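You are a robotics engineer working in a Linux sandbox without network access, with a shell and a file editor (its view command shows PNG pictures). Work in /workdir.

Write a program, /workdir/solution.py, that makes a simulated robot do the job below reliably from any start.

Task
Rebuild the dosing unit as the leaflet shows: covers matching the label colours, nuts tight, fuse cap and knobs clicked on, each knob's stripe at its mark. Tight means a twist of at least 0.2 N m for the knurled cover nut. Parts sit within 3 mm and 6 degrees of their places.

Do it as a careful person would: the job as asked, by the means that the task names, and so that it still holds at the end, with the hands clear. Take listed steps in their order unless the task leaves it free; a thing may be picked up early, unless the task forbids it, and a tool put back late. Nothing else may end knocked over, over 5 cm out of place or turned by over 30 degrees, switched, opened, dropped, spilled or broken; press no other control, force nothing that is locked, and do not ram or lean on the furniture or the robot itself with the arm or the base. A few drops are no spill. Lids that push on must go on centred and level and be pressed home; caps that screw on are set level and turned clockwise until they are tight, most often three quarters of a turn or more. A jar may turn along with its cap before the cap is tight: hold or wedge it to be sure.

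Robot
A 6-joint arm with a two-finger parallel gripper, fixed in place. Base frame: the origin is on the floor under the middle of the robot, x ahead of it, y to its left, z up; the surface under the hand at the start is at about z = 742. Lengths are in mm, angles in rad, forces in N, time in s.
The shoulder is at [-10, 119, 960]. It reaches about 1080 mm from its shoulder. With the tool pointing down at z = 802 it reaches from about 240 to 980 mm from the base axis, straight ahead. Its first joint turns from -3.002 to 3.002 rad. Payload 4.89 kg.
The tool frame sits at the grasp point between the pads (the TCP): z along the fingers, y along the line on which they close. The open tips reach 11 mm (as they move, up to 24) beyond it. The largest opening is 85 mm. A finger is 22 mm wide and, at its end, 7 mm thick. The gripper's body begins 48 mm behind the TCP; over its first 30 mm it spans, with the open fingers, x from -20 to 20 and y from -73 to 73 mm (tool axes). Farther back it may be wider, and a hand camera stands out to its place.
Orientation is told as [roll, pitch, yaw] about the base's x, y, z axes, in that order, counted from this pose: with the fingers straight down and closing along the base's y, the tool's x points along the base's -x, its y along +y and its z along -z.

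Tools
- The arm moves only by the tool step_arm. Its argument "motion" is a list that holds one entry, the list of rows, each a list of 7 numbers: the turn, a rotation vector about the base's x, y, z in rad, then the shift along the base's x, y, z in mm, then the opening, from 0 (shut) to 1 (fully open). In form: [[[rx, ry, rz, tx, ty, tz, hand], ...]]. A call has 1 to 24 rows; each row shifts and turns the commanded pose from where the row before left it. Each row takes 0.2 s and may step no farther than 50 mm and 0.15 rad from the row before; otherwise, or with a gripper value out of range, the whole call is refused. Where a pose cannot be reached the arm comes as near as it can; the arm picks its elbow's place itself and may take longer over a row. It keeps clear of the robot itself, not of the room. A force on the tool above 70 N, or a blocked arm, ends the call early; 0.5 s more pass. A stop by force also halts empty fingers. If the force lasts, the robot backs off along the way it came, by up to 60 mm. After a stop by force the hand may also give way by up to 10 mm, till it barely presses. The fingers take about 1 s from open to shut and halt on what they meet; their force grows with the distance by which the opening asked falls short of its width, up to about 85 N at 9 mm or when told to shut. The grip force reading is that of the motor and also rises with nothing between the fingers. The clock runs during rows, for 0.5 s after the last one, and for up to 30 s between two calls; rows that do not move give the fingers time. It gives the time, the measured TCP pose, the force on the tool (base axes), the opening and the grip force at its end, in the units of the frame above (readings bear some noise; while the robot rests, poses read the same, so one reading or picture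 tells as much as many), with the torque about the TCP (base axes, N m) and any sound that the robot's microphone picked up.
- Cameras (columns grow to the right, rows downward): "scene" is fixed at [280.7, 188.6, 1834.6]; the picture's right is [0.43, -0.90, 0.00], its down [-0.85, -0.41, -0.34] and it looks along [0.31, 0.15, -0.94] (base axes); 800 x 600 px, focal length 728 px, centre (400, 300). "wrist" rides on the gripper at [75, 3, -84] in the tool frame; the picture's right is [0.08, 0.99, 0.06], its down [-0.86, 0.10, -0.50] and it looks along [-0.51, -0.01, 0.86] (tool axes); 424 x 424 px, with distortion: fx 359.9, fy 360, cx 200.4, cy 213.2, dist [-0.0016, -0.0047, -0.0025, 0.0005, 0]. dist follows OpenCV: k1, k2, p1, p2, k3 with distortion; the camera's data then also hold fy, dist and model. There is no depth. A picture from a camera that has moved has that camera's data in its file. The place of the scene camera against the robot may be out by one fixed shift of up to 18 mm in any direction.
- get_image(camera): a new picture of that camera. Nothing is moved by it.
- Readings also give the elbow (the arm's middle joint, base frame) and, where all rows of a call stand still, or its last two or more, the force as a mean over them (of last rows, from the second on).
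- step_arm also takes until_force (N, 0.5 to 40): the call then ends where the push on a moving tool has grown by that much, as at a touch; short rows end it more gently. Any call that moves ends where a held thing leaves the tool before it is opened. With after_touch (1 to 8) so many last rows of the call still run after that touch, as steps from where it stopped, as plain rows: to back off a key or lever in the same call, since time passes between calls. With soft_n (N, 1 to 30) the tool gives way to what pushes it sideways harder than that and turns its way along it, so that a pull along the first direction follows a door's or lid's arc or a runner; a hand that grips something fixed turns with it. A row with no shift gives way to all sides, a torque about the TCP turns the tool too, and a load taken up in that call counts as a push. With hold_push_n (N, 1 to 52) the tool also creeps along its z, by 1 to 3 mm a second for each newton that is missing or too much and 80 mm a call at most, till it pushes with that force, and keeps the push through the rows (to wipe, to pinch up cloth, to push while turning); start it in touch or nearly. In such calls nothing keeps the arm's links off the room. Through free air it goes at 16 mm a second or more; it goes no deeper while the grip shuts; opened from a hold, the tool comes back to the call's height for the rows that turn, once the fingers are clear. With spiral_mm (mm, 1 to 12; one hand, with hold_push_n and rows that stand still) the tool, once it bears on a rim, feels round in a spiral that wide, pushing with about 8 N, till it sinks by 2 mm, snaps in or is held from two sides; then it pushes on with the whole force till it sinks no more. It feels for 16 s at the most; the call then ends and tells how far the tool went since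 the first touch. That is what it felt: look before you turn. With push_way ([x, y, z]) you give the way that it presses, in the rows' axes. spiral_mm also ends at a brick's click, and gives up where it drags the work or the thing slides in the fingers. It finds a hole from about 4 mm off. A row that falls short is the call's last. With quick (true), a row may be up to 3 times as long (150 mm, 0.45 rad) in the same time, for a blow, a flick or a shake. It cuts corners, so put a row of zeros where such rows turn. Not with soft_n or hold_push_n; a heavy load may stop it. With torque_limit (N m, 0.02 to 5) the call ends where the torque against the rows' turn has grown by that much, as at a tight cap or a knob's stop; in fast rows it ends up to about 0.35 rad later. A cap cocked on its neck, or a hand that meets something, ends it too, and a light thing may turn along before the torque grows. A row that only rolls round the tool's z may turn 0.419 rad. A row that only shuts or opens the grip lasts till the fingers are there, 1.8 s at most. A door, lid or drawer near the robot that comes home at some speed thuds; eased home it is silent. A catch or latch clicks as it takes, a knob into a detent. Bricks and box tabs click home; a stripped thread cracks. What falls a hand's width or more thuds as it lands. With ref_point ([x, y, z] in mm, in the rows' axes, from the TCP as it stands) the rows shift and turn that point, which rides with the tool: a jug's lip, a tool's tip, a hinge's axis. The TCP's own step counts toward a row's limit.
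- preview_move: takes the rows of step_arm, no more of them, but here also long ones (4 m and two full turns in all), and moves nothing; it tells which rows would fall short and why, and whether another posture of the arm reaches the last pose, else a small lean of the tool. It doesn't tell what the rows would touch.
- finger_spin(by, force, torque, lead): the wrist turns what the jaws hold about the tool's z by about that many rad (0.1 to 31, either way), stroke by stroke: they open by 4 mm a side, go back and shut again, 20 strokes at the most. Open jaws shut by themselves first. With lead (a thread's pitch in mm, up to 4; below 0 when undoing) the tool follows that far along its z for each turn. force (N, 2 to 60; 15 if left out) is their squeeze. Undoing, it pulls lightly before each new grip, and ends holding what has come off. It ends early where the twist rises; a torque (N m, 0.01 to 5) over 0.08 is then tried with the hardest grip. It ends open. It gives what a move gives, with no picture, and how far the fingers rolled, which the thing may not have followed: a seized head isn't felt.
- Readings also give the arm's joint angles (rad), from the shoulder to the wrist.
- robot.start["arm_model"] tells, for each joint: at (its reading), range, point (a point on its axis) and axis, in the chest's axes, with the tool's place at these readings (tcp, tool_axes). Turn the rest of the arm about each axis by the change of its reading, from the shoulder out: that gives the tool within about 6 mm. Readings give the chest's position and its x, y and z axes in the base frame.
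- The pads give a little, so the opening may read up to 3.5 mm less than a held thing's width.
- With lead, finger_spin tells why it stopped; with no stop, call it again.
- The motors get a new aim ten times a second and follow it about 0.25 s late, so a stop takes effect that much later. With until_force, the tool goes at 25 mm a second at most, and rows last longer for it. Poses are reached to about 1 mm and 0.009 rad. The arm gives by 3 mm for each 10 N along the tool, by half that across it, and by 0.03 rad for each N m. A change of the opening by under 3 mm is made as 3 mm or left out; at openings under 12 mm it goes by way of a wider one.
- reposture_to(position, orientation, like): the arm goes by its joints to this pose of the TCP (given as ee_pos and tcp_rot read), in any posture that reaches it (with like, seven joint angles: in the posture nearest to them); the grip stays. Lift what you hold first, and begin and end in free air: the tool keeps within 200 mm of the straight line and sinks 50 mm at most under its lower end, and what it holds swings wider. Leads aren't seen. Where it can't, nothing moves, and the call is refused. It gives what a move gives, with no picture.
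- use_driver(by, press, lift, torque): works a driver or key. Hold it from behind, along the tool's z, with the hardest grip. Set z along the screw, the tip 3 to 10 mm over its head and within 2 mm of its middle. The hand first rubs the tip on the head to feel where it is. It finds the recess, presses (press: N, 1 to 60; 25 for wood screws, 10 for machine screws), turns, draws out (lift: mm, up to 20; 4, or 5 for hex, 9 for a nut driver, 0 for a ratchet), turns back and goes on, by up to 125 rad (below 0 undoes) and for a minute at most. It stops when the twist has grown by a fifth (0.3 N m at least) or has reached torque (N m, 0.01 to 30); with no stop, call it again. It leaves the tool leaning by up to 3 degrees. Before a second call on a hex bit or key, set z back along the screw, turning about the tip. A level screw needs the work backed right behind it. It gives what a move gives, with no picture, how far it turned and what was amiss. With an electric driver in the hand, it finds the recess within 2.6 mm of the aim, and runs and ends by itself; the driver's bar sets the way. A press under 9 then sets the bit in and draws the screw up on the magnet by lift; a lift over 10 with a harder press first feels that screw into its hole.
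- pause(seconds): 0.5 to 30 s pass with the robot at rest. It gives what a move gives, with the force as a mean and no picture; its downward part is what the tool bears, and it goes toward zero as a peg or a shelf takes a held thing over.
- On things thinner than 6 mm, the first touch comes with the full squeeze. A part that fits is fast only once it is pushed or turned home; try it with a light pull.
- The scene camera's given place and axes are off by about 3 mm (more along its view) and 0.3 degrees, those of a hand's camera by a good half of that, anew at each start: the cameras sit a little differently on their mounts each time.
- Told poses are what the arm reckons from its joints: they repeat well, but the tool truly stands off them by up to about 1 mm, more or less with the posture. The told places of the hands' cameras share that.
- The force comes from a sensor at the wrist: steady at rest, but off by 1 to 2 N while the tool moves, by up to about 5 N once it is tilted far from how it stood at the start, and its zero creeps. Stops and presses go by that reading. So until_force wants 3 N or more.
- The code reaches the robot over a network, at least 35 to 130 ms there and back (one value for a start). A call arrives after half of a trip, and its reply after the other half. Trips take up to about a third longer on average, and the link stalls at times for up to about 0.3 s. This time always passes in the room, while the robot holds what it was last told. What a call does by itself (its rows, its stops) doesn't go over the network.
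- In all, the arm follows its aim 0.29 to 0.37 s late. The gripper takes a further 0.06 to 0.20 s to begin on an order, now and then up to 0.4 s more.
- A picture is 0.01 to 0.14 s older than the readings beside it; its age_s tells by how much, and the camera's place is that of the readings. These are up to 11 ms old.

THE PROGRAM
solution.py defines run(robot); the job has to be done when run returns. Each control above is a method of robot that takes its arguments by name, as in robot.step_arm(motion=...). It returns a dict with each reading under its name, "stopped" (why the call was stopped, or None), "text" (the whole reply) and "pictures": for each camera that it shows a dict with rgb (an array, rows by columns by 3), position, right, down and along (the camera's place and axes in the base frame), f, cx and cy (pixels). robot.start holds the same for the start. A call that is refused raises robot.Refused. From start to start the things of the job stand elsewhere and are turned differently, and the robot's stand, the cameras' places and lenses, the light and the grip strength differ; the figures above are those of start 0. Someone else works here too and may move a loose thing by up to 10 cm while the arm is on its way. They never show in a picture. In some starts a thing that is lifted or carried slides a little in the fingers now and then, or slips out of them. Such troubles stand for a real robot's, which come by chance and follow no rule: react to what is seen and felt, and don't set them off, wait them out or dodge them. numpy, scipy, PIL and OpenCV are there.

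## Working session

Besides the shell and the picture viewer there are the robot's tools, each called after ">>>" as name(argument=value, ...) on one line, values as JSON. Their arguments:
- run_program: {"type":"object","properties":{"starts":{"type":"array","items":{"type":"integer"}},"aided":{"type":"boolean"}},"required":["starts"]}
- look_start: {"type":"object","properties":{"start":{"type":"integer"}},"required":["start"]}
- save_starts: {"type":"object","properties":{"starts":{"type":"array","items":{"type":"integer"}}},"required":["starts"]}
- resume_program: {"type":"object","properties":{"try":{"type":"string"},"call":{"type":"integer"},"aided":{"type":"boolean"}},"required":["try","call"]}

Start 0 reads:
time_s: 0.0
ee_pos: [339.5, 318.6, 1038.9]
tcp_rot: [0.0, 0.0, 0.0]
contact_force: [0.0, 0.0, 0.0]
moment: [0.0, 0.0, 0.0]
width: 85.2
grasp_force: 0.1
joint angles: [0.529, -0.183, 0.0, 2.005, 1.822, 1.571, 0.529]
elbow: [-10.9, -32.9, 1378.1]
chest position: [-0.1, -0.0, 960.0]
chest axes: [[1.0, 0.0002, 0.0], [-0.0002, 1.0, 0.0], [0.0, 0.0, 1.0]]
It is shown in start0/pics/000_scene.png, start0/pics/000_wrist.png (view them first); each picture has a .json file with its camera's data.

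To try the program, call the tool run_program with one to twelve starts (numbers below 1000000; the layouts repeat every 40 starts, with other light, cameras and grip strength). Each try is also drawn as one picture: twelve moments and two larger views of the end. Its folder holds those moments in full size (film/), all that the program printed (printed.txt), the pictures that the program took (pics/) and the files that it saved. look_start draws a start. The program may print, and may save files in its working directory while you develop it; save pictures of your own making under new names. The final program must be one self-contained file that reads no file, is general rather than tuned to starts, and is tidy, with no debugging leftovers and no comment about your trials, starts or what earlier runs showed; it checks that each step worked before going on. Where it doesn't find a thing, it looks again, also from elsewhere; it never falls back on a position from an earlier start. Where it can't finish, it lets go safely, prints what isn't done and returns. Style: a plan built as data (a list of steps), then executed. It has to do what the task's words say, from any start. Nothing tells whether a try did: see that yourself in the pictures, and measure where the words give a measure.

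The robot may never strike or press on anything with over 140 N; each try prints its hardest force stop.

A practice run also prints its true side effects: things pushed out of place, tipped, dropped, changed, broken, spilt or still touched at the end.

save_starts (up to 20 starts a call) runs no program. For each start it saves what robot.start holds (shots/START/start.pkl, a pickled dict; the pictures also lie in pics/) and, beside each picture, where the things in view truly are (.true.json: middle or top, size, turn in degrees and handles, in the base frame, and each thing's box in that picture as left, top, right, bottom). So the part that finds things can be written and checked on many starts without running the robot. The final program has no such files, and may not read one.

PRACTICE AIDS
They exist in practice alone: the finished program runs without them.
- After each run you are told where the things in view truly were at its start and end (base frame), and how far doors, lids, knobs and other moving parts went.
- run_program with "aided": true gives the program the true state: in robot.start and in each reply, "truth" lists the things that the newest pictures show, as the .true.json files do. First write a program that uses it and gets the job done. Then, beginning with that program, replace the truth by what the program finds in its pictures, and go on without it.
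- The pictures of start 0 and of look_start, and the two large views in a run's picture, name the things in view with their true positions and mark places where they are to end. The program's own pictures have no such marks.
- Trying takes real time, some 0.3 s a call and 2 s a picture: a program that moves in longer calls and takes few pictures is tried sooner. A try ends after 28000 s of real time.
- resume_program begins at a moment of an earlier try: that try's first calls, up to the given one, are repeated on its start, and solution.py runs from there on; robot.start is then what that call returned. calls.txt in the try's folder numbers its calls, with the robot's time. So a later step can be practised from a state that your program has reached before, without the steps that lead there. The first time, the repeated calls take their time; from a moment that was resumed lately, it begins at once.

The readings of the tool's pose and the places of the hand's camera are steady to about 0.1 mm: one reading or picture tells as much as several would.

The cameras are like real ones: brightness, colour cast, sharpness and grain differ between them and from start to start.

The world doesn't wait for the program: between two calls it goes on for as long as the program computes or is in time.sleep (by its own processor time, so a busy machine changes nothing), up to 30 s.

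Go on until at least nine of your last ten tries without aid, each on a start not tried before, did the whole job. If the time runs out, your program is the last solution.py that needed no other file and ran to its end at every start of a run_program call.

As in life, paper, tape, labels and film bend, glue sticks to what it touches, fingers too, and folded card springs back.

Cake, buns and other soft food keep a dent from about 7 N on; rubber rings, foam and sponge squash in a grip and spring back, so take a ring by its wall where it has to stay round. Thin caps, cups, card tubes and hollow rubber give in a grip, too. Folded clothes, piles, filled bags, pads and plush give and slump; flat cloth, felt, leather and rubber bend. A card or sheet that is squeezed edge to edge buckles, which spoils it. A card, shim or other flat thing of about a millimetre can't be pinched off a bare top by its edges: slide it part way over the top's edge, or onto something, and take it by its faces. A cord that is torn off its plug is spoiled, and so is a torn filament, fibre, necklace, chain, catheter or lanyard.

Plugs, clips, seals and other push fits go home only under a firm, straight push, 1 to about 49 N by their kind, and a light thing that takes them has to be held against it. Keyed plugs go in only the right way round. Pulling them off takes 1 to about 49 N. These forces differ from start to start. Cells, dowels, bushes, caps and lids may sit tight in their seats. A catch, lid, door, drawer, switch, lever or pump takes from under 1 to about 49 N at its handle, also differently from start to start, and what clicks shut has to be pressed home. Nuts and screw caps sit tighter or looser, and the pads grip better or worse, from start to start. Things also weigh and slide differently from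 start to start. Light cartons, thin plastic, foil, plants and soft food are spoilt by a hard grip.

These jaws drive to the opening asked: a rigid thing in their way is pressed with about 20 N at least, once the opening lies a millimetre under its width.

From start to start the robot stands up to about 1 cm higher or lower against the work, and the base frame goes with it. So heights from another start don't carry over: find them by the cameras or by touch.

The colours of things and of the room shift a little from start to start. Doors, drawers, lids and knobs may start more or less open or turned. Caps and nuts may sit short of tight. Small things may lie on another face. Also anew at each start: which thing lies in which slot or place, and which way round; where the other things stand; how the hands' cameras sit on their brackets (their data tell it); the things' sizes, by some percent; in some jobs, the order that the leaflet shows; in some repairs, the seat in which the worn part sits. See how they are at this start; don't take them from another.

```bash
cd /workdir && ls -laR . | head -50 && cat start0/pics/*.json; nproc; free -g; python3 -c "import sys, numpy, scipy, cv2; print(sys.version, numpy.__version__, scipy.__version__, cv2.__version__)"; pip list 2>/dev/null
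```

```text
.:
total 16
drwxr-xr-x  4 agent agent 4096 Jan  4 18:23 .
drwxr-xr-x 22 root  root  4096 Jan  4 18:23 ..
drwxr-xr-x  2 agent agent 4096 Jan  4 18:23 pics
drwxr-xr-x  3 agent agent 4096 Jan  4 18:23 start0

./pics:
total 8
drwxr-xr-x 2 agent agent 4096 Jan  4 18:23 .
drwxr-xr-x 4 agent agent 4096 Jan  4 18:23 ..

./start0:
total 12
drwxr-xr-x 3 agent agent 4096 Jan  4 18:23 .
drwxr-xr-x 4 agent agent 4096 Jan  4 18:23 ..
drwxr-xr-x 2 agent agent 4096 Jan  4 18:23 pics

./start0/pics:
total 876
drwxr-xr-x 2 agent agent   4096 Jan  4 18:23 .
drwxr-xr-x 3 agent agent   4096 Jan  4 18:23 ..
-rw-r--r-- 1 agent agent    196 Jan  1  1970 000_scene.json
-rw-r--r-- 1 agent agent 658882 Jan  1  1970 000_scene.png
-rw-r--r-- 1 agent agent    278 Jan  1  1970 000_wrist.json
-rw-r--r-- 1 agent agent 218247 Jan  1  1970 000_wrist.png
{"position": [280.7, 188.6, 1834.6], "right": [0.4319, -0.9019, 0.0], "down": [-0.8471, -0.4056, -0.3434], "along": [0.3097, 0.1483, -0.9392], "f": 727.5, "cx": 400.0, "cy": 300.0, "age_s": 0.083}{"position": [265.6, 320.9, 1123.0], "right": [-0.0849, 0.9946, -0.0595], "down": [0.8587, 0.1033, 0.5019], "along": [0.5054, -0.0085, -0.8628], "f": 359.9, "cx": 200.4, "cy": 213.2, "fy": 360.0, "dist": [-0.0016, -0.0047, -0.0025, 0.0005, 0], "model": "radial", "age_s": 0.109}2
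               total        used        free      shared  buff/cache   available
Mem:               3           0           3           0           0           3
Swap:              0           0           0
3.13.15 (main, Aug  5 2026, 12:25:43) [GCC 15.3.0] 2.3.5 1.16.1 4.12.0
```

View /workdir/start0/pics/000_scene.png

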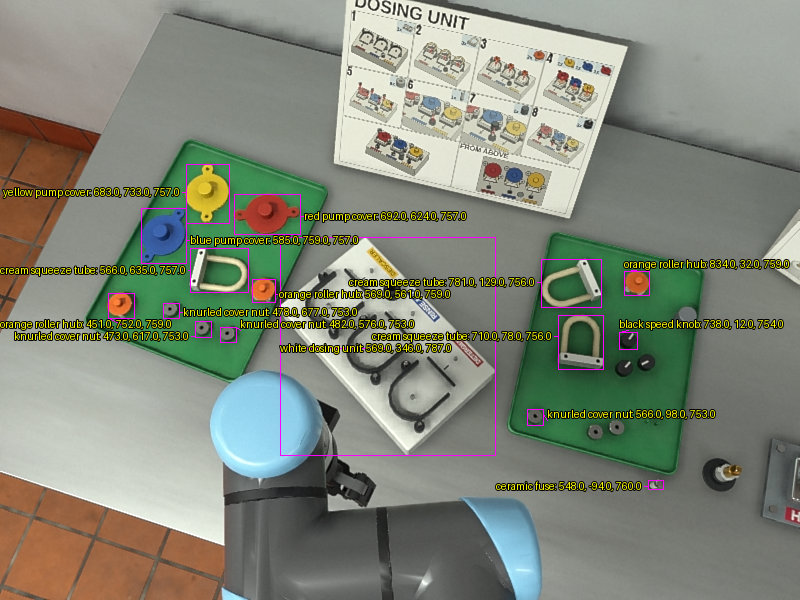

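View /workdir/start0/pics/000_wrist.png

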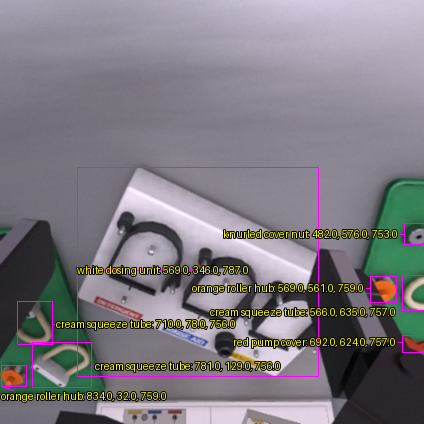

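>>> save_starts(starts=[0,1,2,3,4,5,6,7,8,9,10,11,12,13,14,15,16,17,18,19])

```text
shots/0: start.pkl, pics/000_scene.true.json, pics/000_wrist.true.json
shots/1: start.pkl, pics/000_scene.true.json, pics/000_wrist.true.json
shots/2: start.pkl, pics/000_scene.true.json, pics/000_wrist.true.json
shots/3: start.pkl, pics/000_scene.true.json, pics/000_wrist.true.json
shots/4: start.pkl, pics/000_scene.true.json, pics/000_wrist.true.json
shots/5: start.pkl, pics/000_scene.true.json, pics/000_wrist.true.json
shots/6: start.pkl, pics/000_scene.true.json, pics/000_wrist.true.json
shots/7: start.pkl, pics/000_scene.true.json, pics/000_wrist.true.json
shots/8: start.pkl, pics/000_scene.true.json, pics/000_wrist.true.json
shots/9: start.pkl, pics/000_scene.true.json, pics/000_wrist.true.json
shots/10: start.pkl, pics/000_scene.true.json, pics/000_wrist.true.json
shots/11: start.pkl, pics/000_scene.true.json, pics/000_wrist.true.json
shots/12: start.pkl, pics/000_scene.true.json, pics/000_wrist.true.json
shots/13: start.pkl, pics/000_scene.true.json, pics/000_wrist.true.json
shots/14: start.pkl, pics/000_scene.true.json, pics/000_wrist.true.json
shots/15: start.pkl, pics/000_scene.true.json, pics/000_wrist.true.json
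shots/16: start.pkl, pics/000_scene.true.json, pics/000_wrist.true.json
shots/17: start.pkl, pics/000_scene.true.json, pics/000_wrist.true.json
shots/18: start.pkl, pics/000_scene.true.json, pics/000_wrist.true.json
shots/19: start.pkl, pics/000_scene.true.json, pics/000_wrist.true.json
```

```bash
cd /workdir && ls -laR shots/0; cat shots/0/pics/000_scene.true.json; echo; cat shots/0/pics/000_wrist.true.json; python3 -c "
import pickle
d=pickle.load(open('shots/0/start.pkl','rb'))
for k,v in d.items():
    if k!='pictures': print(k, v)
for c,p in d['pictures'].items():
    print(c,{k:(v if k!='rgb' else v.shape) for k,v in p.items()})
"
```

```text
shots/0:
total 1948
drwxr-xr-x  3 agent agent    4096 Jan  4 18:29 .
drwxr-xr-x 22 agent agent    4096 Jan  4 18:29 ..
drwxr-xr-x  2 agent agent    4096 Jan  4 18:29 pics
-rw-r--r--  1 agent agent 1982108 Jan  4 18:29 start.pkl

shots/0/pics:
total 880
drwxr-xr-x 2 agent agent   4096 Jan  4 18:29 .
drwxr-xr-x 3 agent agent   4096 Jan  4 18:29 ..
-rw-r--r-- 1 agent agent    196 Jan  1  1970 000_scene.json
-rw-r--r-- 1 agent agent 661521 Jan  1  1970 000_scene.png
-rw-r--r-- 1 agent agent   2830 Jan  1  1970 000_scene.true.json
-rw-r--r-- 1 agent agent    278 Jan  1  1970 000_wrist.json
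-rw-r--r-- 1 agent agent 212212 Jan  1  1970 000_wrist.png
-rw-r--r-- 1 agent agent   2590 Jan  1  1970 000_wrist.true.json
{"time_s": 0.0, "things": [{"name": "white dosing unit", "centre": [569.0, 346.0, 787.0], "size": [291.0, 175.0, 89.0], "yaw": 67.0, "tilt": 0, "foot_top_z": [742.0, 831.0], "box": [280, 237, 495, 455]}, {"name": "cream squeeze tube", "centre": [781.0, 129.0, 756.0], "size": [64.0, 84.0, 25.0], "yaw": 43.0, "tilt": 0, "foot_top_z": [744.0, 769.0], "box": [541, 259, 601, 307]}, {"name": "orange roller hub", "centre": [569.0, 561.0, 759.0], "size": [38.0, 38.0, 26.0], "yaw": -30.0, "tilt": 0, "foot_top_z": [746.0, 772.0], "box": [252, 279, 275, 302]}, {"name": "red pump cover", "centre": [692.0, 624.0, 757.0], "size": [94.0, 69.0, 21.0], "yaw": 149.0, "tilt": 0, "foot_top_z": [746.0, 767.0], "box": [234, 194, 300, 234]}, {"name": "cream squeeze tube", "centre": [566.0, 635.0, 757.0], "size": [64.0, 84.0, 25.0], "yaw": -162.0, "tilt": 0, "foot_top_z": [744.0, 769.0], "box": [190, 248, 248, 292]}, {"name": "orange roller hub", "centre": [451.0, 752.0, 759.0], "size": [38.0, 38.0, 26.0], "yaw": -56.0, "tilt": 0, "foot_top_z": [746.0, 772.0], "box": [108, 293, 134, 318]}, {"name": "blue pump cover", "centre": [585.0, 759.0, 757.0], "size": [94.0, 69.0, 21.0], "yaw": 27.0, "tilt": 0, "foot_top_z": [746.0, 767.0], "box": [141, 208, 186, 263]}, {"name": "cream squeeze tube", "centre": [710.0, 78.0, 756.0], "size": [64.0, 84.0, 25.0], "yaw": -73.0, "tilt": 0, "foot_top_z": [744.0, 769.0], "box": [558, 315, 603, 369]}, {"name": "orange roller hub", "centre": [834.0, 32.0, 759.0], "size": [38.0, 38.0, 26.0], "yaw": 54.0, "tilt": 0, "foot_top_z": [746.0, 772.0], "box": [624, 271, 649, 295]}, {"name": "yellow pump cover", "centre": [683.0, 733.0, 757.0], "size":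 [94.0, 69.0, 21.0], "yaw": -120.0, "tilt": 0, "foot_top_z": [746.0, 767.0], "box": [186, 164, 229, 223]}, {"name": "ceramic fuse", "centre": [548.0, -94.0, 760.0], "size": [10.0, 10.0, 37.0], "yaw": 4.0, "tilt": 0, "foot_top_z": [742.0, 779.0], "box": [648, 480, 663, 489]}, {"name": "knurled cover nut", "centre": [478.0, 677.0, 753.0], "size": [20.0, 20.0, 14.0], "yaw": -57.0, "tilt": 0, "foot_top_z": [746.0, 760.0], "box": [163, 303, 179, 318]}, {"name": "knurled cover nut", "centre": [473.0, 617.0, 753.0], "size": [20.0, 20.0, 14.0], "yaw": -80.0, "tilt": 0, "foot_top_z": [746.0, 760.0], "box": [195, 321, 211, 337]}, {"name": "black speed knob", "centre": [738.0, 12.0, 754.0], "size": [23.0, 23.0, 17.0], "yaw": -103.0, "tilt": 0, "foot_top_z": [746.0, 762.0], "box": [619, 332, 637, 349]}, {"name": "knurled cover nut", "centre": [482.0, 576.0, 753.0], "size": [20.0, 20.0, 14.0], "yaw": -21.0, "tilt": 0, "foot_top_z": [746.0, 760.0], "box": [220, 327, 236, 342]}, {"name": "knurled cover nut", "centre": [566.0, 98.0, 753.0], "size": [20.0, 20.0, 14.0], "yaw": 152.0, "tilt": 0, "foot_top_z": [746.0, 759.0], "box": [527, 409, 543, 425]}]}
{"time_s": 0.0, "things": [{"name": "white dosing unit", "centre": [569.0, 346.0, 787.0], "size": [291.0, 175.0, 89.0], "yaw": 67.0, "tilt": 0, "foot_top_z": [742.0, 831.0], "box": [77, 167, 318, 376]}, {"name": "cream squeeze tube", "centre": [781.0, 129.0, 756.0], "size": [64.0, 84.0, 25.0], "yaw": 43.0, "tilt": 0, "foot_top_z": [744.0, 769.0], "box": [32, 342, 91, 387]}, {"name": "orange roller hub", "centre": [569.0, 561.0, 759.0], "size": [38.0, 38.0, 26.0], "yaw": -30.0, "tilt": 0, "foot_top_z": [746.0, 772.0], "box": [370, 276, 396, 302]}, {"name": "red pump cover", "centre": [692.0, 624.0, 757.0], "size": [94.0, 69.0, 21.0], "yaw":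 149.0, "tilt": 0, "foot_top_z": [746.0, 767.0], "box": [402, 335, 425, 352]}, {"name": "cream squeeze tube", "centre": [566.0, 635.0, 757.0], "size": [64.0, 84.0, 25.0], "yaw": -162.0, "tilt": 0, "foot_top_z": [744.0, 769.0], "box": [402, 275, 425, 310]}, {"name": "orange roller hub", "centre": [451.0, 752.0, 759.0], "size": [38.0, 38.0, 26.0], "yaw": -56.0, "tilt": 0, "foot_top_z": [746.0, 772.0]}, {"name": "blue pump cover", "centre": [585.0, 759.0, 757.0], "size": [94.0, 69.0, 21.0], "yaw": 27.0, "tilt": 0, "foot_top_z": [746.0, 767.0]}, {"name": "cream squeeze tube", "centre": [710.0, 78.0, 756.0], "size": [64.0, 84.0, 25.0], "yaw": -73.0, "tilt": 0, "foot_top_z": [744.0, 769.0], "box": [17, 301, 52, 344]}, {"name": "orange roller hub", "centre": [834.0, 32.0, 759.0], "size": [38.0, 38.0, 26.0], "yaw": 54.0, "tilt": 0, "foot_top_z": [746.0, 772.0], "box": [1, 365, 26, 386]}, {"name": "yellow pump cover", "centre": [683.0, 733.0, 757.0], "size": [94.0, 69.0, 21.0], "yaw": -120.0, "tilt": 0, "foot_top_z": [746.0, 767.0]}, {"name": "ceramic fuse", "centre": [548.0, -94.0, 760.0], "size": [10.0, 10.0, 37.0], "yaw": 4.0, "tilt": 0, "foot_top_z": [742.0, 779.0]}, {"name": "knurled cover nut", "centre": [478.0, 677.0, 753.0], "size": [20.0, 20.0, 14.0], "yaw": -57.0, "tilt": 0, "foot_top_z": [746.0, 760.0]}, {"name": "knurled cover nut", "centre": [473.0, 617.0, 753.0], "size": [20.0, 20.0, 14.0], "yaw": -80.0, "tilt": 0, "foot_top_z": [746.0, 760.0]}, {"name": "black speed knob", "centre": [738.0, 12.0, 754.0], "size": [23.0, 23.0, 17.0], "yaw": -103.0, "tilt": 0, "foot_top_z": [746.0, 762.0]}, {"name": "knurled cover nut", "centre": [482.0, 576.0, 753.0], "size": [20.0, 20.0, 14.0], "yaw": -21.0, "tilt": 0, "foot_top_z": [746.0, 760.0], "box": [404, 223, 426, 244]}, {"name":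 "knurled cover nut", "centre": [566.0, 98.0, 753.0], "size": [20.0, 20.0, 14.0], "yaw": 152.0, "tilt": 0, "foot_top_z": [746.0, 759.0]}]}stopped None
text time_s: 0.0
ee_pos: [339.5, 318.6, 1038.9]
tcp_rot: [0.0, 0.0, 0.0]
contact_force: [0.0, 0.0, 0.0]
moment: [0.0, 0.0, 0.0]
width: 85.2
grasp_force: 0.1
joint angles: [0.529, -0.183, 0.0, 2.005, 1.822, 1.571, 0.529]
elbow: [-10.9, -32.9, 1378.1]
chest position: [-0.1, -0.0, 960.0]
chest axes: [[1.0, 0.0002, 0.0], [-0.0002, 1.0, 0.0], [0.0, 0.0, 1.0]]
time_s 0.0
ee_pos [339.5, 318.6, 1038.9]
tcp_rot [0.0, 0.0, 0.0]
contact_force [0.0, 0.0, 0.0]
moment [0.0, 0.0, 0.0]
width 85.2
grasp_force 0.1
joint angles [0.529, -0.183, 0.0, 2.005, 1.822, 1.571, 0.529]
elbow [-10.9, -32.9, 1378.1]
chest position [-0.1, -0.0, 960.0]
chest axes [[1.0, 0.0002, 0.0], [-0.0002, 1.0, 0.0], [0.0, 0.0, 1.0]]
arm_model {'at': [0.52849, -0.18396, 0.0, 2.00521, 1.82143, 1.5701, 0.52918], 'range': [[-2.96706, 2.96706], [-1.65806, 1.95477], [0.0, 0.0], [0.03491, 2.86234], [-1.15192, 4.76475], [-2.96706, 2.96706], [-3.05433, 3.05433]], 'point': [[60.0, 0.0, 0.0], [-9.6, 119.2, 0.0], [-9.6, 119.2, 0.0], [-10.6, -33.1, 417.8], [317.3, 158.3, 320.7], [253.3, 268.0, 320.7], [339.6, 318.5, 220.7]], 'axis': [[0.0, 0.0, 1.0], [-0.5042, 0.8636, 0.0], [0.0, 0.0, 0.0], [-0.5042, 0.8636, 0.0], [0.5042, -0.8636, 0.0], [-0.8636, -0.5042, -0.0002], [-0.0002, 0.0008, -1.0]], 'slides': [False, False, False, False, False, False, False], 'tcp': [339.6, 318.6, 78.7], 'tool_axes': [[-1.0, 0.0008, 0.0002], [0.0008, 1.0, 0.0008], [-0.0002, 0.0008, -1.0]]}
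scene {'position': array([ 280.7,  188.6, 1834.6]), 'right': array([ 0.4319, -0.9019,  0.    ]), 'down': array([-0.8471, -0.4056, -0.3434]), 'along': array([ 0.3097,  0.1483, -0.9392]), 'f': 727.5, 'cx': 400.0, 'cy': 300.0, 'age_s': 0.083, 'rgb': (600, 800, 3)}
wrist {'position': array([ 265.6,  320.9, 1123. ]), 'right': array([-0.0849,  0.9946, -0.0595]), 'down': array([0.8587, 0.1033, 0.5019]), 'along': array([ 0.5054, -0.0085, -0.8628]), 'f': 359.9, 'cx': 200.4, 'cy': 213.2, 'fy': 360.0, 'dist': array([-0.0016, -0.0047, -0.0025,  0.0005,  0.    ]), 'model': 'radial', 'age_s': 0.109, 'rgb': (424, 424, 3)}
```

>>> save_starts(starts=[20,21,22,23,24,25,26,27,28,29,30,31,32,33,34,35,36,37,38,39])

```text
shots/20: start.pkl, pics/000_scene.true.json, pics/000_wrist.true.json
shots/21: start.pkl, pics/000_scene.true.json, pics/000_wrist.true.json
shots/22: start.pkl, pics/000_scene.true.json, pics/000_wrist.true.json
shots/23: start.pkl, pics/000_scene.true.json, pics/000_wrist.true.json
shots/24: start.pkl, pics/000_scene.true.json, pics/000_wrist.true.json
shots/25: start.pkl, pics/000_scene.true.json, pics/000_wrist.true.json
shots/26: start.pkl, pics/000_scene.true.json, pics/000_wrist.true.json
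shots/27: start.pkl, pics/000_scene.true.json, pics/000_wrist.true.json
shots/28: start.pkl, pics/000_scene.true.json, pics/000_wrist.true.json
shots/29: start.pkl, pics/000_scene.true.json, pics/000_wrist.true.json
shots/30: start.pkl, pics/000_scene.true.json, pics/000_wrist.true.json
shots/31: start.pkl, pics/000_scene.true.json, pics/000_wrist.true.json
shots/32: start.pkl, pics/000_scene.true.json, pics/000_wrist.true.json
shots/33: start.pkl, pics/000_scene.true.json, pics/000_wrist.true.json
shots/34: start.pkl, pics/000_scene.true.json, pics/000_wrist.true.json
shots/35: start.pkl, pics/000_scene.true.json, pics/000_wrist.true.json
shots/36: start.pkl, pics/000_scene.true.json, pics/000_wrist.true.json
shots/37: start.pkl, pics/000_scene.true.json, pics/000_wrist.true.json
shots/38: start.pkl, pics/000_scene.true.json, pics/000_wrist.true.json
shots/39: start.pkl, pics/000_scene.true.json, pics/000_wrist.true.json
```

```bash
cd /workdir && mkdir -p v && python3 -c "
import cv2, numpy as np
ims=[cv2.imread(f'shots/{i}/pics/000_scene.png') for i in range(40)]
cv2.imwrite('v/a.png', np.vstack([np.hstack(ims[0:2]),np.hstack(ims[2:4])]))
c=ims[0][0:230,325:640]
cv2.imwrite('v/b.png', cv2.resize(c,None,fx=5,fy=5,interpolation=cv2.INTER_CUBIC))
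"
```

```text
(no output)
```

View /workdir/v/a.png

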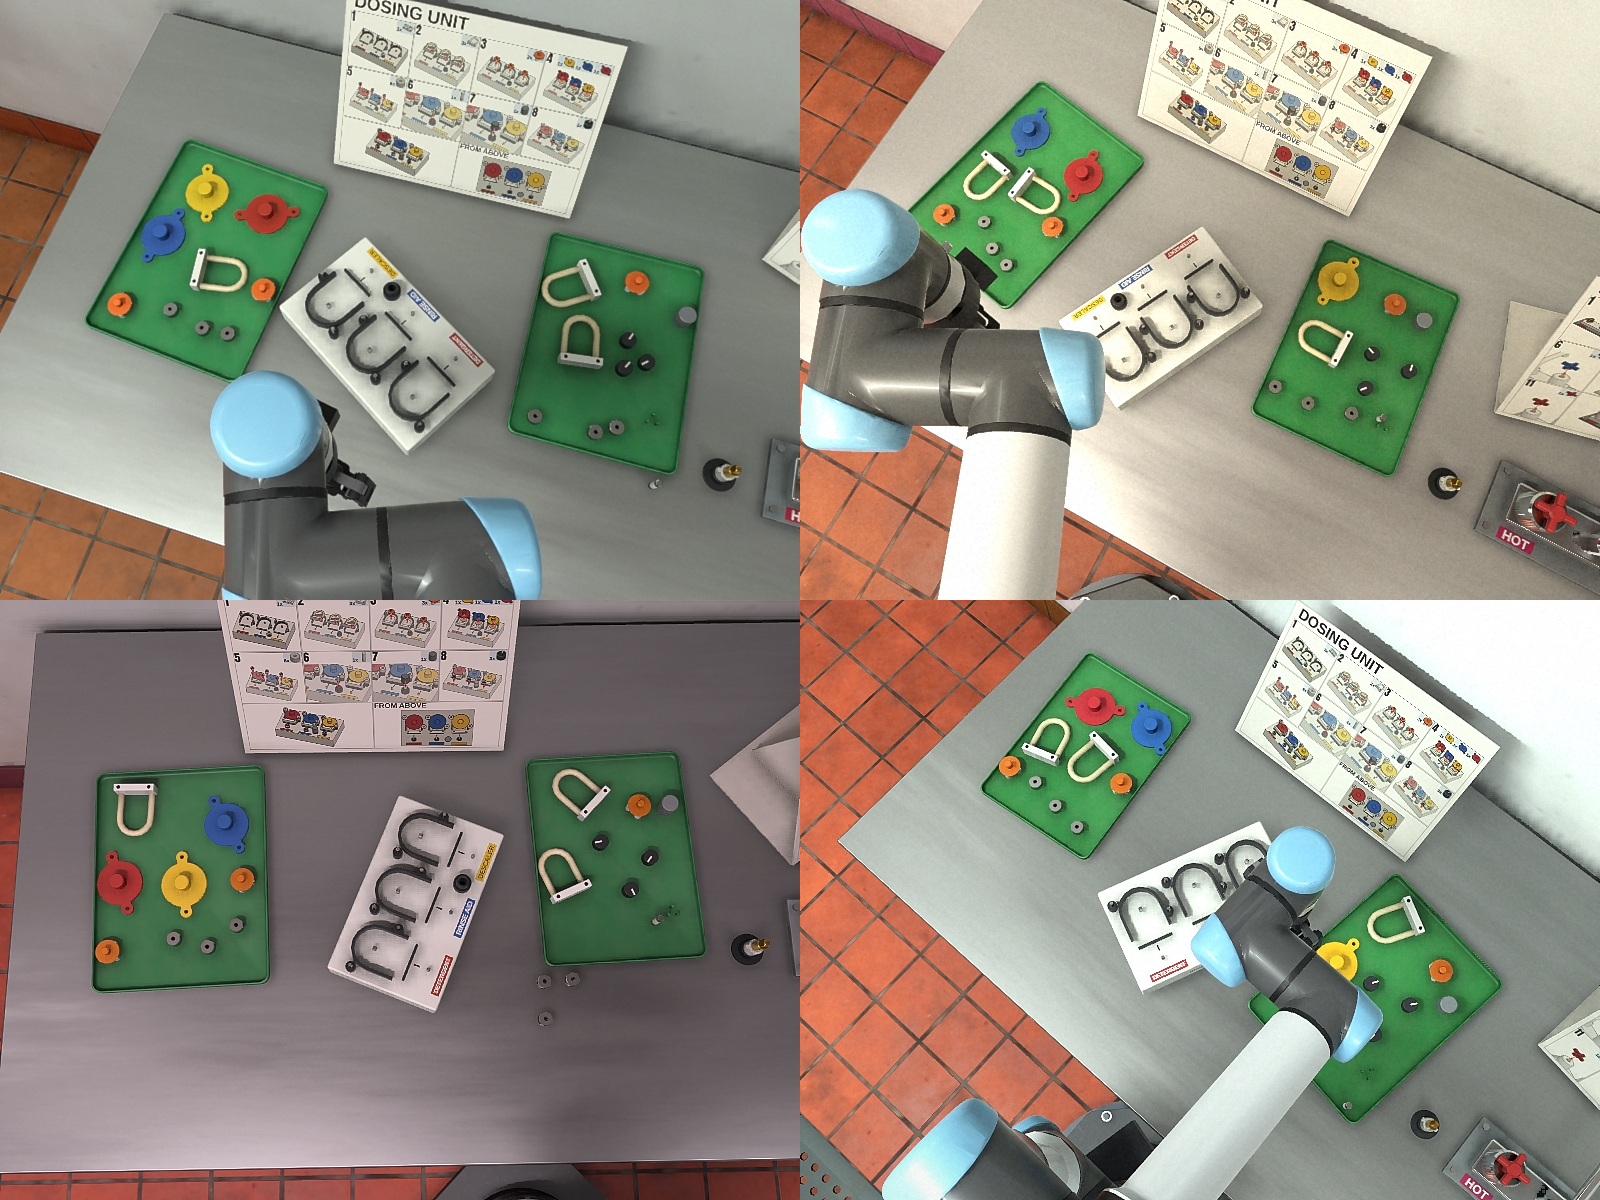

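View /workdir/v/b.png

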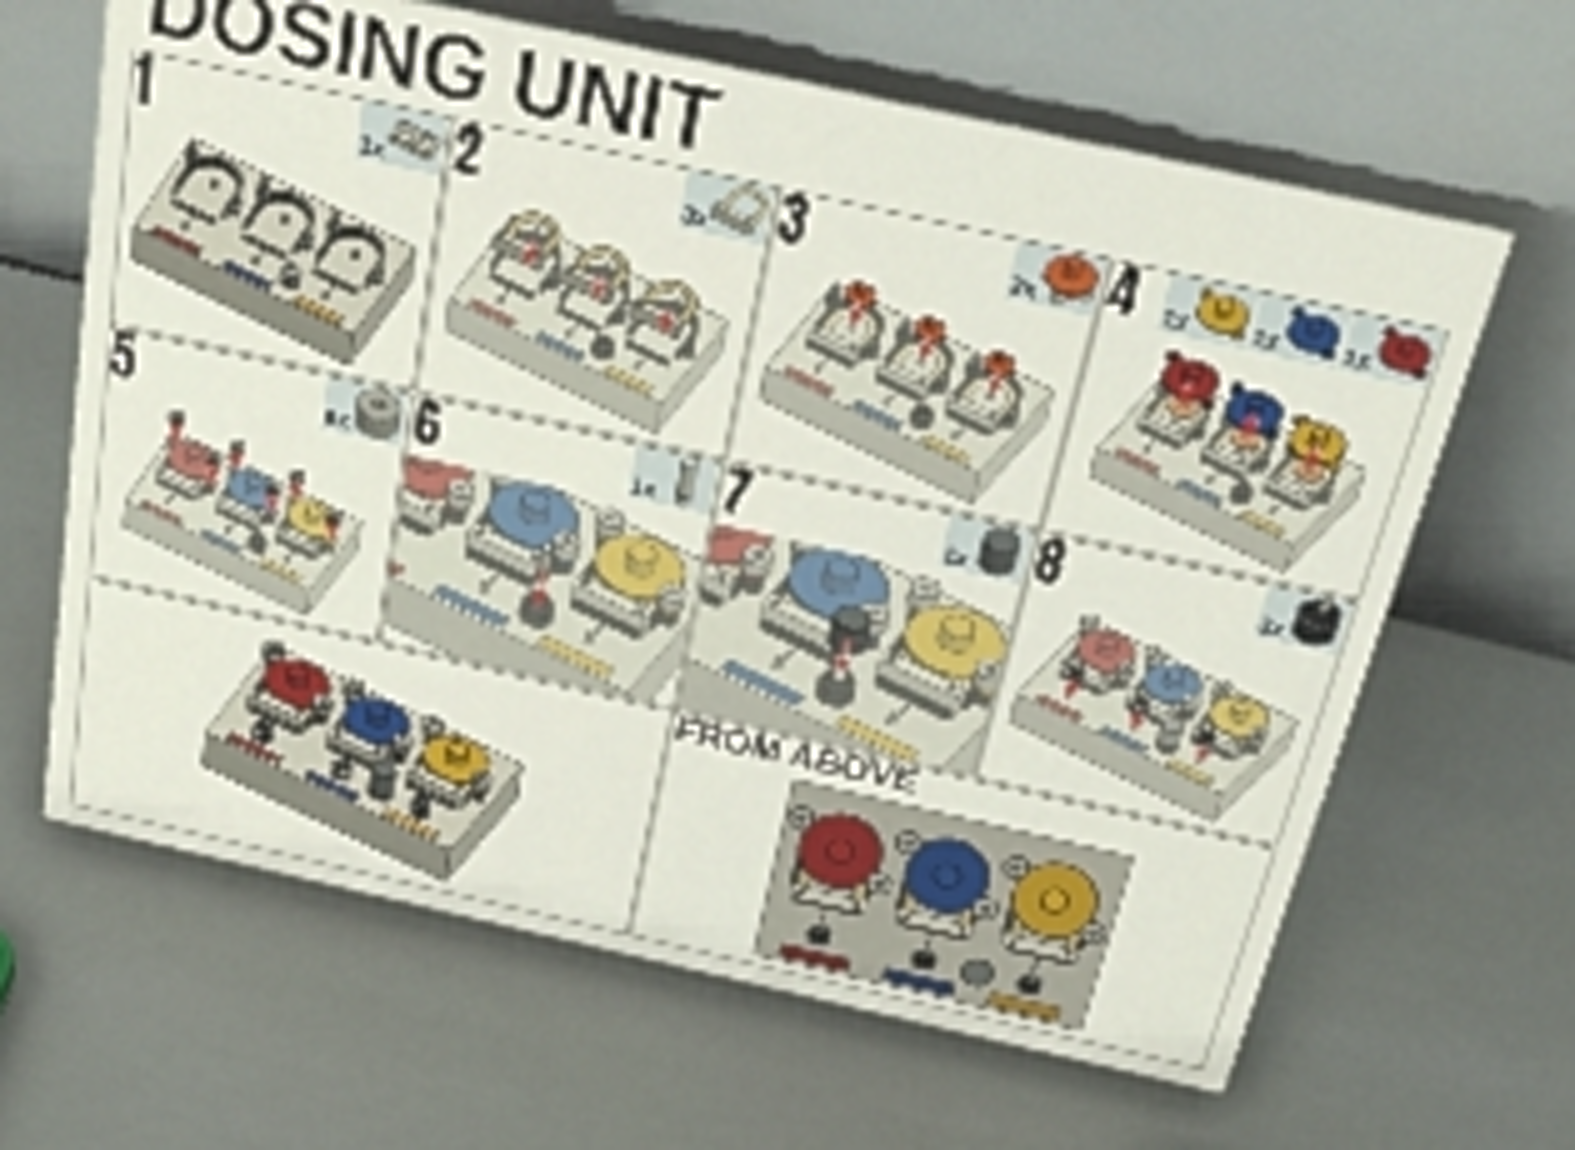

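```bash
cd /workdir && python3 -c "
import cv2, numpy as np, json, pickle
ims=[cv2.resize(cv2.imread(f'shots/{i}/pics/000_scene.png'),None,fx=.5,fy=.5,interpolation=cv2.INTER_AREA) for i in range(40)]
for i,m in enumerate(ims): cv2.putText(m,str(i),(5,25),0,.9,(0,0,255),2)
cv2.imwrite('v/a.png', np.vstack([np.hstack(ims[4+4*r:8+4*r]) for r in range(4)]))
cv2.imwrite('v/b.png', np.vstack([np.hstack(ims[20+4*r:24+4*r]) for r in range(5)]))
import collections
S=collections.defaultdict(list)
for i in range(40):
    t=json.load(open(f'shots/{i}/pics/000_scene.true.json'))['things']
    d=pickle.load(open(f'shots/{i}/start.pkl','rb'))
    u=[x for x in t if 'unit' in x['name']]
    print(i,len(t),u[0]['centre'] if u else None,u[0]['size'],u[0]['yaw'],u[0]['foot_top_z'],d['ee_pos'],d['pictures']['scene']['position'],d['pictures']['scene']['f'],d['pictures']['wrist']['f'])
    for x in t: S[x['name']].append(x['size']+[x['tilt'],np.hypot(*x['centre'][:2])])
for k,v in S.items():
    v=np.array(v); print(k,len(v),v.min(0),v.max(0))
"
```

```text
0 16 [569.0, 346.0, 787.0] [291.0, 175.0, 89.0] 67.0 [742.0, 831.0] [339.5, 318.6, 1038.9] [ 280.7  188.6 1834.6] 727.5 359.9
1 16 [621.0, 375.0, 775.0] [278.0, 167.0, 85.0] 165.0 [733.0, 818.0] [432.8, 474.0, 1053.4] [ 470.   160.3 1800.8] 670.5 384.8
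2 16 [643.0, 274.0, 788.0] [281.0, 169.0, 86.0] -20.0 [745.0, 831.0] [357.4, -245.0, 1030.2] [ 390.   287.3 1932.4] 794.0 413.2
3 16 [465.0, 355.0, 779.0] [313.0, 188.0, 96.0] -11.0 [731.0, 827.0] [509.8, 232.2, 1001.4] [ 243.9   84.2 2169.4] 824.2 340.6
4 16 [456.0, 396.0, 797.0] [315.0, 189.0, 97.0] -2.0 [749.0, 845.0] [582.5, -129.0, 1113.5] [ 362.6  130.5 1859.1] 637.5 409.5
5 16 [486.0, 408.0, 779.0] [310.0, 186.0, 95.0] 89.0 [731.0, 827.0] [501.1, -49.0, 1038.2] [ 297.9  347.6 1878.3] 766.2 433.0
6 16 [655.0, 264.0, 773.0] [283.0, 170.0, 87.0] -142.0 [730.0, 817.0] [623.6, -97.6, 1038.1] [ 483.2  232.8 1843.1] 751.7 364.9
7 16 [718.0, 173.0, 779.0] [306.0, 184.0, 94.0] 15.0 [732.0, 826.0] [558.4, 48.1, 1004.1] [ 465.9  123.4 1820.9] 689.1 387.9
8 16 [635.0, 199.0, 787.0] [304.0, 182.0, 93.0] -105.0 [740.0, 834.0] [560.8, -0.6, 1062.8] [  45.2 1043.6 1666.8] 824.2 408.4
9 16 [525.0, 322.0, 796.0] [303.0, 182.0, 93.0] 159.0 [749.0, 842.0] [532.7, 175.0, 1016.3] [  33.2 1165.1 1799.2] 824.2 420.6
10 16 [644.0, 51.0, 792.0] [285.0, 171.0, 87.0] -116.0 [748.0, 835.0] [522.2, 204.2, 1112.3] [ 434.1   38.2 1894.7] 750.0 331.3
11 16 [503.0, 444.0, 789.0] [288.0, 173.0, 88.0] 9.0 [745.0, 833.0] [556.6, 66.7, 1087.7] [ 288.9  321.9 1814. ] 741.5 344.0
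12 16 [631.0, 210.0, 779.0] [278.0, 167.0, 85.0] 165.0 [737.0, 822.0] [543.4, 135.8, 1005.5] [ 414.    80.3 1853.2] 730.8 354.8
13 16 [622.0, 210.0, 782.0] [314.0, 188.0, 96.0] -157.0 [734.0, 830.0] [601.2, -75.0, 1011.5] [ 424.5  222.8 1837.6] 756.3 337.9
14 16 [391.0, 487.0, 789.0] [299.0, 179.0, 92.0] -11.0 [744.0, 835.0] [432.6, 238.1, 1110.6] [ 369.8  -39.2 2147.2] 806.8 356.5
15 16 [744.0, 151.0, 782.0] [297.0, 178.0, 91.0] 166.0 [736.0, 827.0] [456.3, -117.6, 1075.2] [ 463.9  162.2 1842.2] 714.2 335.9
16 16 [578.0, 372.0, 790.0] [310.0, 186.0, 95.0] 12.0 [743.0, 838.0] [566.9, 236.2, 1101.6] [ 223.7  597.  1802.1] 631.4 342.7
17 16 [681.0, 13.0, 775.0] [285.0, 171.0, 88.0] 177.0 [731.0, 818.0] [436.1, -392.3, 1097.7] [ 418.8   29.8 1838.4] 819.8 407.7
18 16 [646.0, 196.0, 787.0] [289.0, 173.0, 89.0] 161.0 [742.0, 831.0] [572.3, -51.7, 1052.9] [ 448.8  466.3 1802.1] 651.6 352.3
19 16 [670.0, 178.0, 779.0] [278.0, 167.0, 85.0] 174.0 [736.0, 821.0] [417.8, 317.6, 1000.9] [ 380.4   30.3 1806.3] 669.2 390.1
20 16 [546.0, 231.0, 783.0] [310.0, 186.0, 95.0] 14.0 [736.0, 831.0] [400.3, -212.5, 1048.0] [ 390.6  196.2 1865.4] 726.6 398.3
21 16 [568.0, 370.0, 796.0] [299.0, 179.0, 92.0] -1.0 [750.0, 841.0] [566.1, -163.0, 1123.6] [ 234.9  541.8 2168. ] 824.2 398.7
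22 16 [600.0, 301.0, 778.0] [281.0, 168.0, 86.0] 21.0 [735.0, 821.0] [220.3, 568.4, 1072.6] [ 391.1   86.1 1829.9] 735.7 411.6
23 16 [647.0, 47.0, 782.0] [283.0, 170.0, 87.0] 4.0 [738.0, 825.0] [518.5, -218.9, 1100.5] [ 329.2  211.8 1808.9] 720.6 361.9
24 16 [500.0, 353.0, 776.0] [282.0, 169.0, 87.0] -92.0 [733.0, 820.0] [580.8, 146.1, 1068.8] [ 175.9  419.4 1805.5] 709.8 380.4
25 16 [774.0, 59.0, 791.0] [297.0, 178.0, 91.0] -104.0 [745.0, 836.0] [623.6, -83.5, 1085.7] [ 579.6   83.3 1849.9] 706.5 377.4
26 16 [673.0, 273.0, 782.0] [301.0, 181.0, 92.0] 23.0 [735.0, 828.0] [526.1, -256.6, 1047.5] [ 494.2  283.3 1863.7] 694.4 359.9
27 16 [491.0, 393.0, 779.0] [282.0, 169.0, 86.0] -8.0 [736.0, 822.0] [538.8, 306.4, 1026.9] [ 140.  -284.9 1444.8] 699.3 403.3
28 16 [668.0, 214.0, 792.0] [284.0, 170.0, 87.0] 128.0 [748.0, 835.0] [496.2, -194.8, 1102.8] [ 417.8   50.3 1848.2] 654.1 381.1
29 16 [489.0, 413.0, 794.0] [296.0, 178.0, 91.0] -131.0 [748.0, 839.0] [374.8, 264.9, 1051.1] [ 290.9  316.3 1853.6] 759.8 414.1
30 16 [627.0, 145.0, 784.0] [283.0, 170.0, 87.0] 153.0 [741.0, 828.0] [536.0, 162.8, 1102.3] [  -8.9 -295.3 1467.6] 653.4 346.2
31 16 [657.0, 267.0, 779.0] [310.0, 186.0, 95.0] -91.0 [731.0, 827.0] [551.7, 15.4, 1081.1] [ 417.8  246.5 1860.1] 759.1 347.2
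32 16 [507.0, 346.0, 793.0] [293.0, 176.0, 90.0] 180.0 [748.0, 838.0] [627.9, -4.7, 1048.4] [ -51.2 -588.2 1581.3] 824.2 415.1
33 16 [575.0, 398.0, 789.0] [283.0, 170.0, 87.0] 89.0 [745.0, 832.0] [245.3, 413.5, 1012.6] [ 331.6  386.4 1836.5] 739.9 417.9
34 16 [555.0, 301.0, 792.0] [313.0, 188.0, 96.0] -159.0 [744.0, 840.0] [403.2, 412.5, 1089.3] [  32.2  238.9 2110. ] 824.2 374.2
35 16 [624.0, 86.0, 777.0] [295.0, 177.0, 91.0] -23.0 [731.0, 822.0] [511.7, -210.8, 1072.5] [ 315.3  118.  1829.9] 740.9 335.2
36 16 [592.0, 276.0, 791.0] [288.0, 173.0, 88.0] 9.0 [747.0, 835.0] [525.1, 194.8, 1026.9] [ 460.2  327.8 1886.9] 687.8 350.0
37 16 [485.0, 348.0, 790.0] [284.0, 171.0, 87.0] 164.0 [746.0, 833.0] [632.8, -105.8, 1100.8] [ 242.   223.  1830.4] 637.1 411.2
38 16 [580.0, 349.0, 787.0] [278.0, 167.0, 85.0] -151.0 [745.0, 830.0] [420.5, 478.6, 1012.4] [ 391.4  262.5 1845.4] 674.5 388.1
39 16 [615.0, 232.0, 777.0] [287.0, 172.0, 88.0] 165.0 [733.0, 821.0] [494.0, -92.0, 1079.2] [ 374.   120.8 1842.4] 672.3 386.7
white dosing unit 40 [278.         167.          85.           0.         585.02136713] [315.         189.          97.           0.         776.24545087]
cream squeeze tube 120 [ 61.          80.          24.           0.         626.99601275] [  69.           91.           27.            0.         1106.01672682]
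orange roller hub 120 [ 36.          36.          25.           0.         687.58853975] [ 41.        41.        28.         0.       991.788788]
red pump cover 40 [ 90.         66.         20.          0.        624.5678506] [ 102.          75.          23.           0.        1036.9247803]
blue pump cover 40 [ 90.          66.          20.           0.         620.26849025] [ 102.           75.           23.            0.         1071.82694499]
yellow pump cover 40 [ 90.          66.          20.           0.         614.62834298] [ 102.           75.           23.            0.         1050.01190469]
ceramic fuse 40 [ 10.          10.          35.           0.         392.73400668] [ 11.         11.         40.         90.        750.6483864]
knurled cover nut 160 [ 19.          19.          13.           0.         416.96282808] [ 21.          21.          15.           0.         932.91425115]
black speed knob 40 [ 22.          22.          16.           0.         622.00723468] [ 25.          25.          18.           0.         920.84797877]
```

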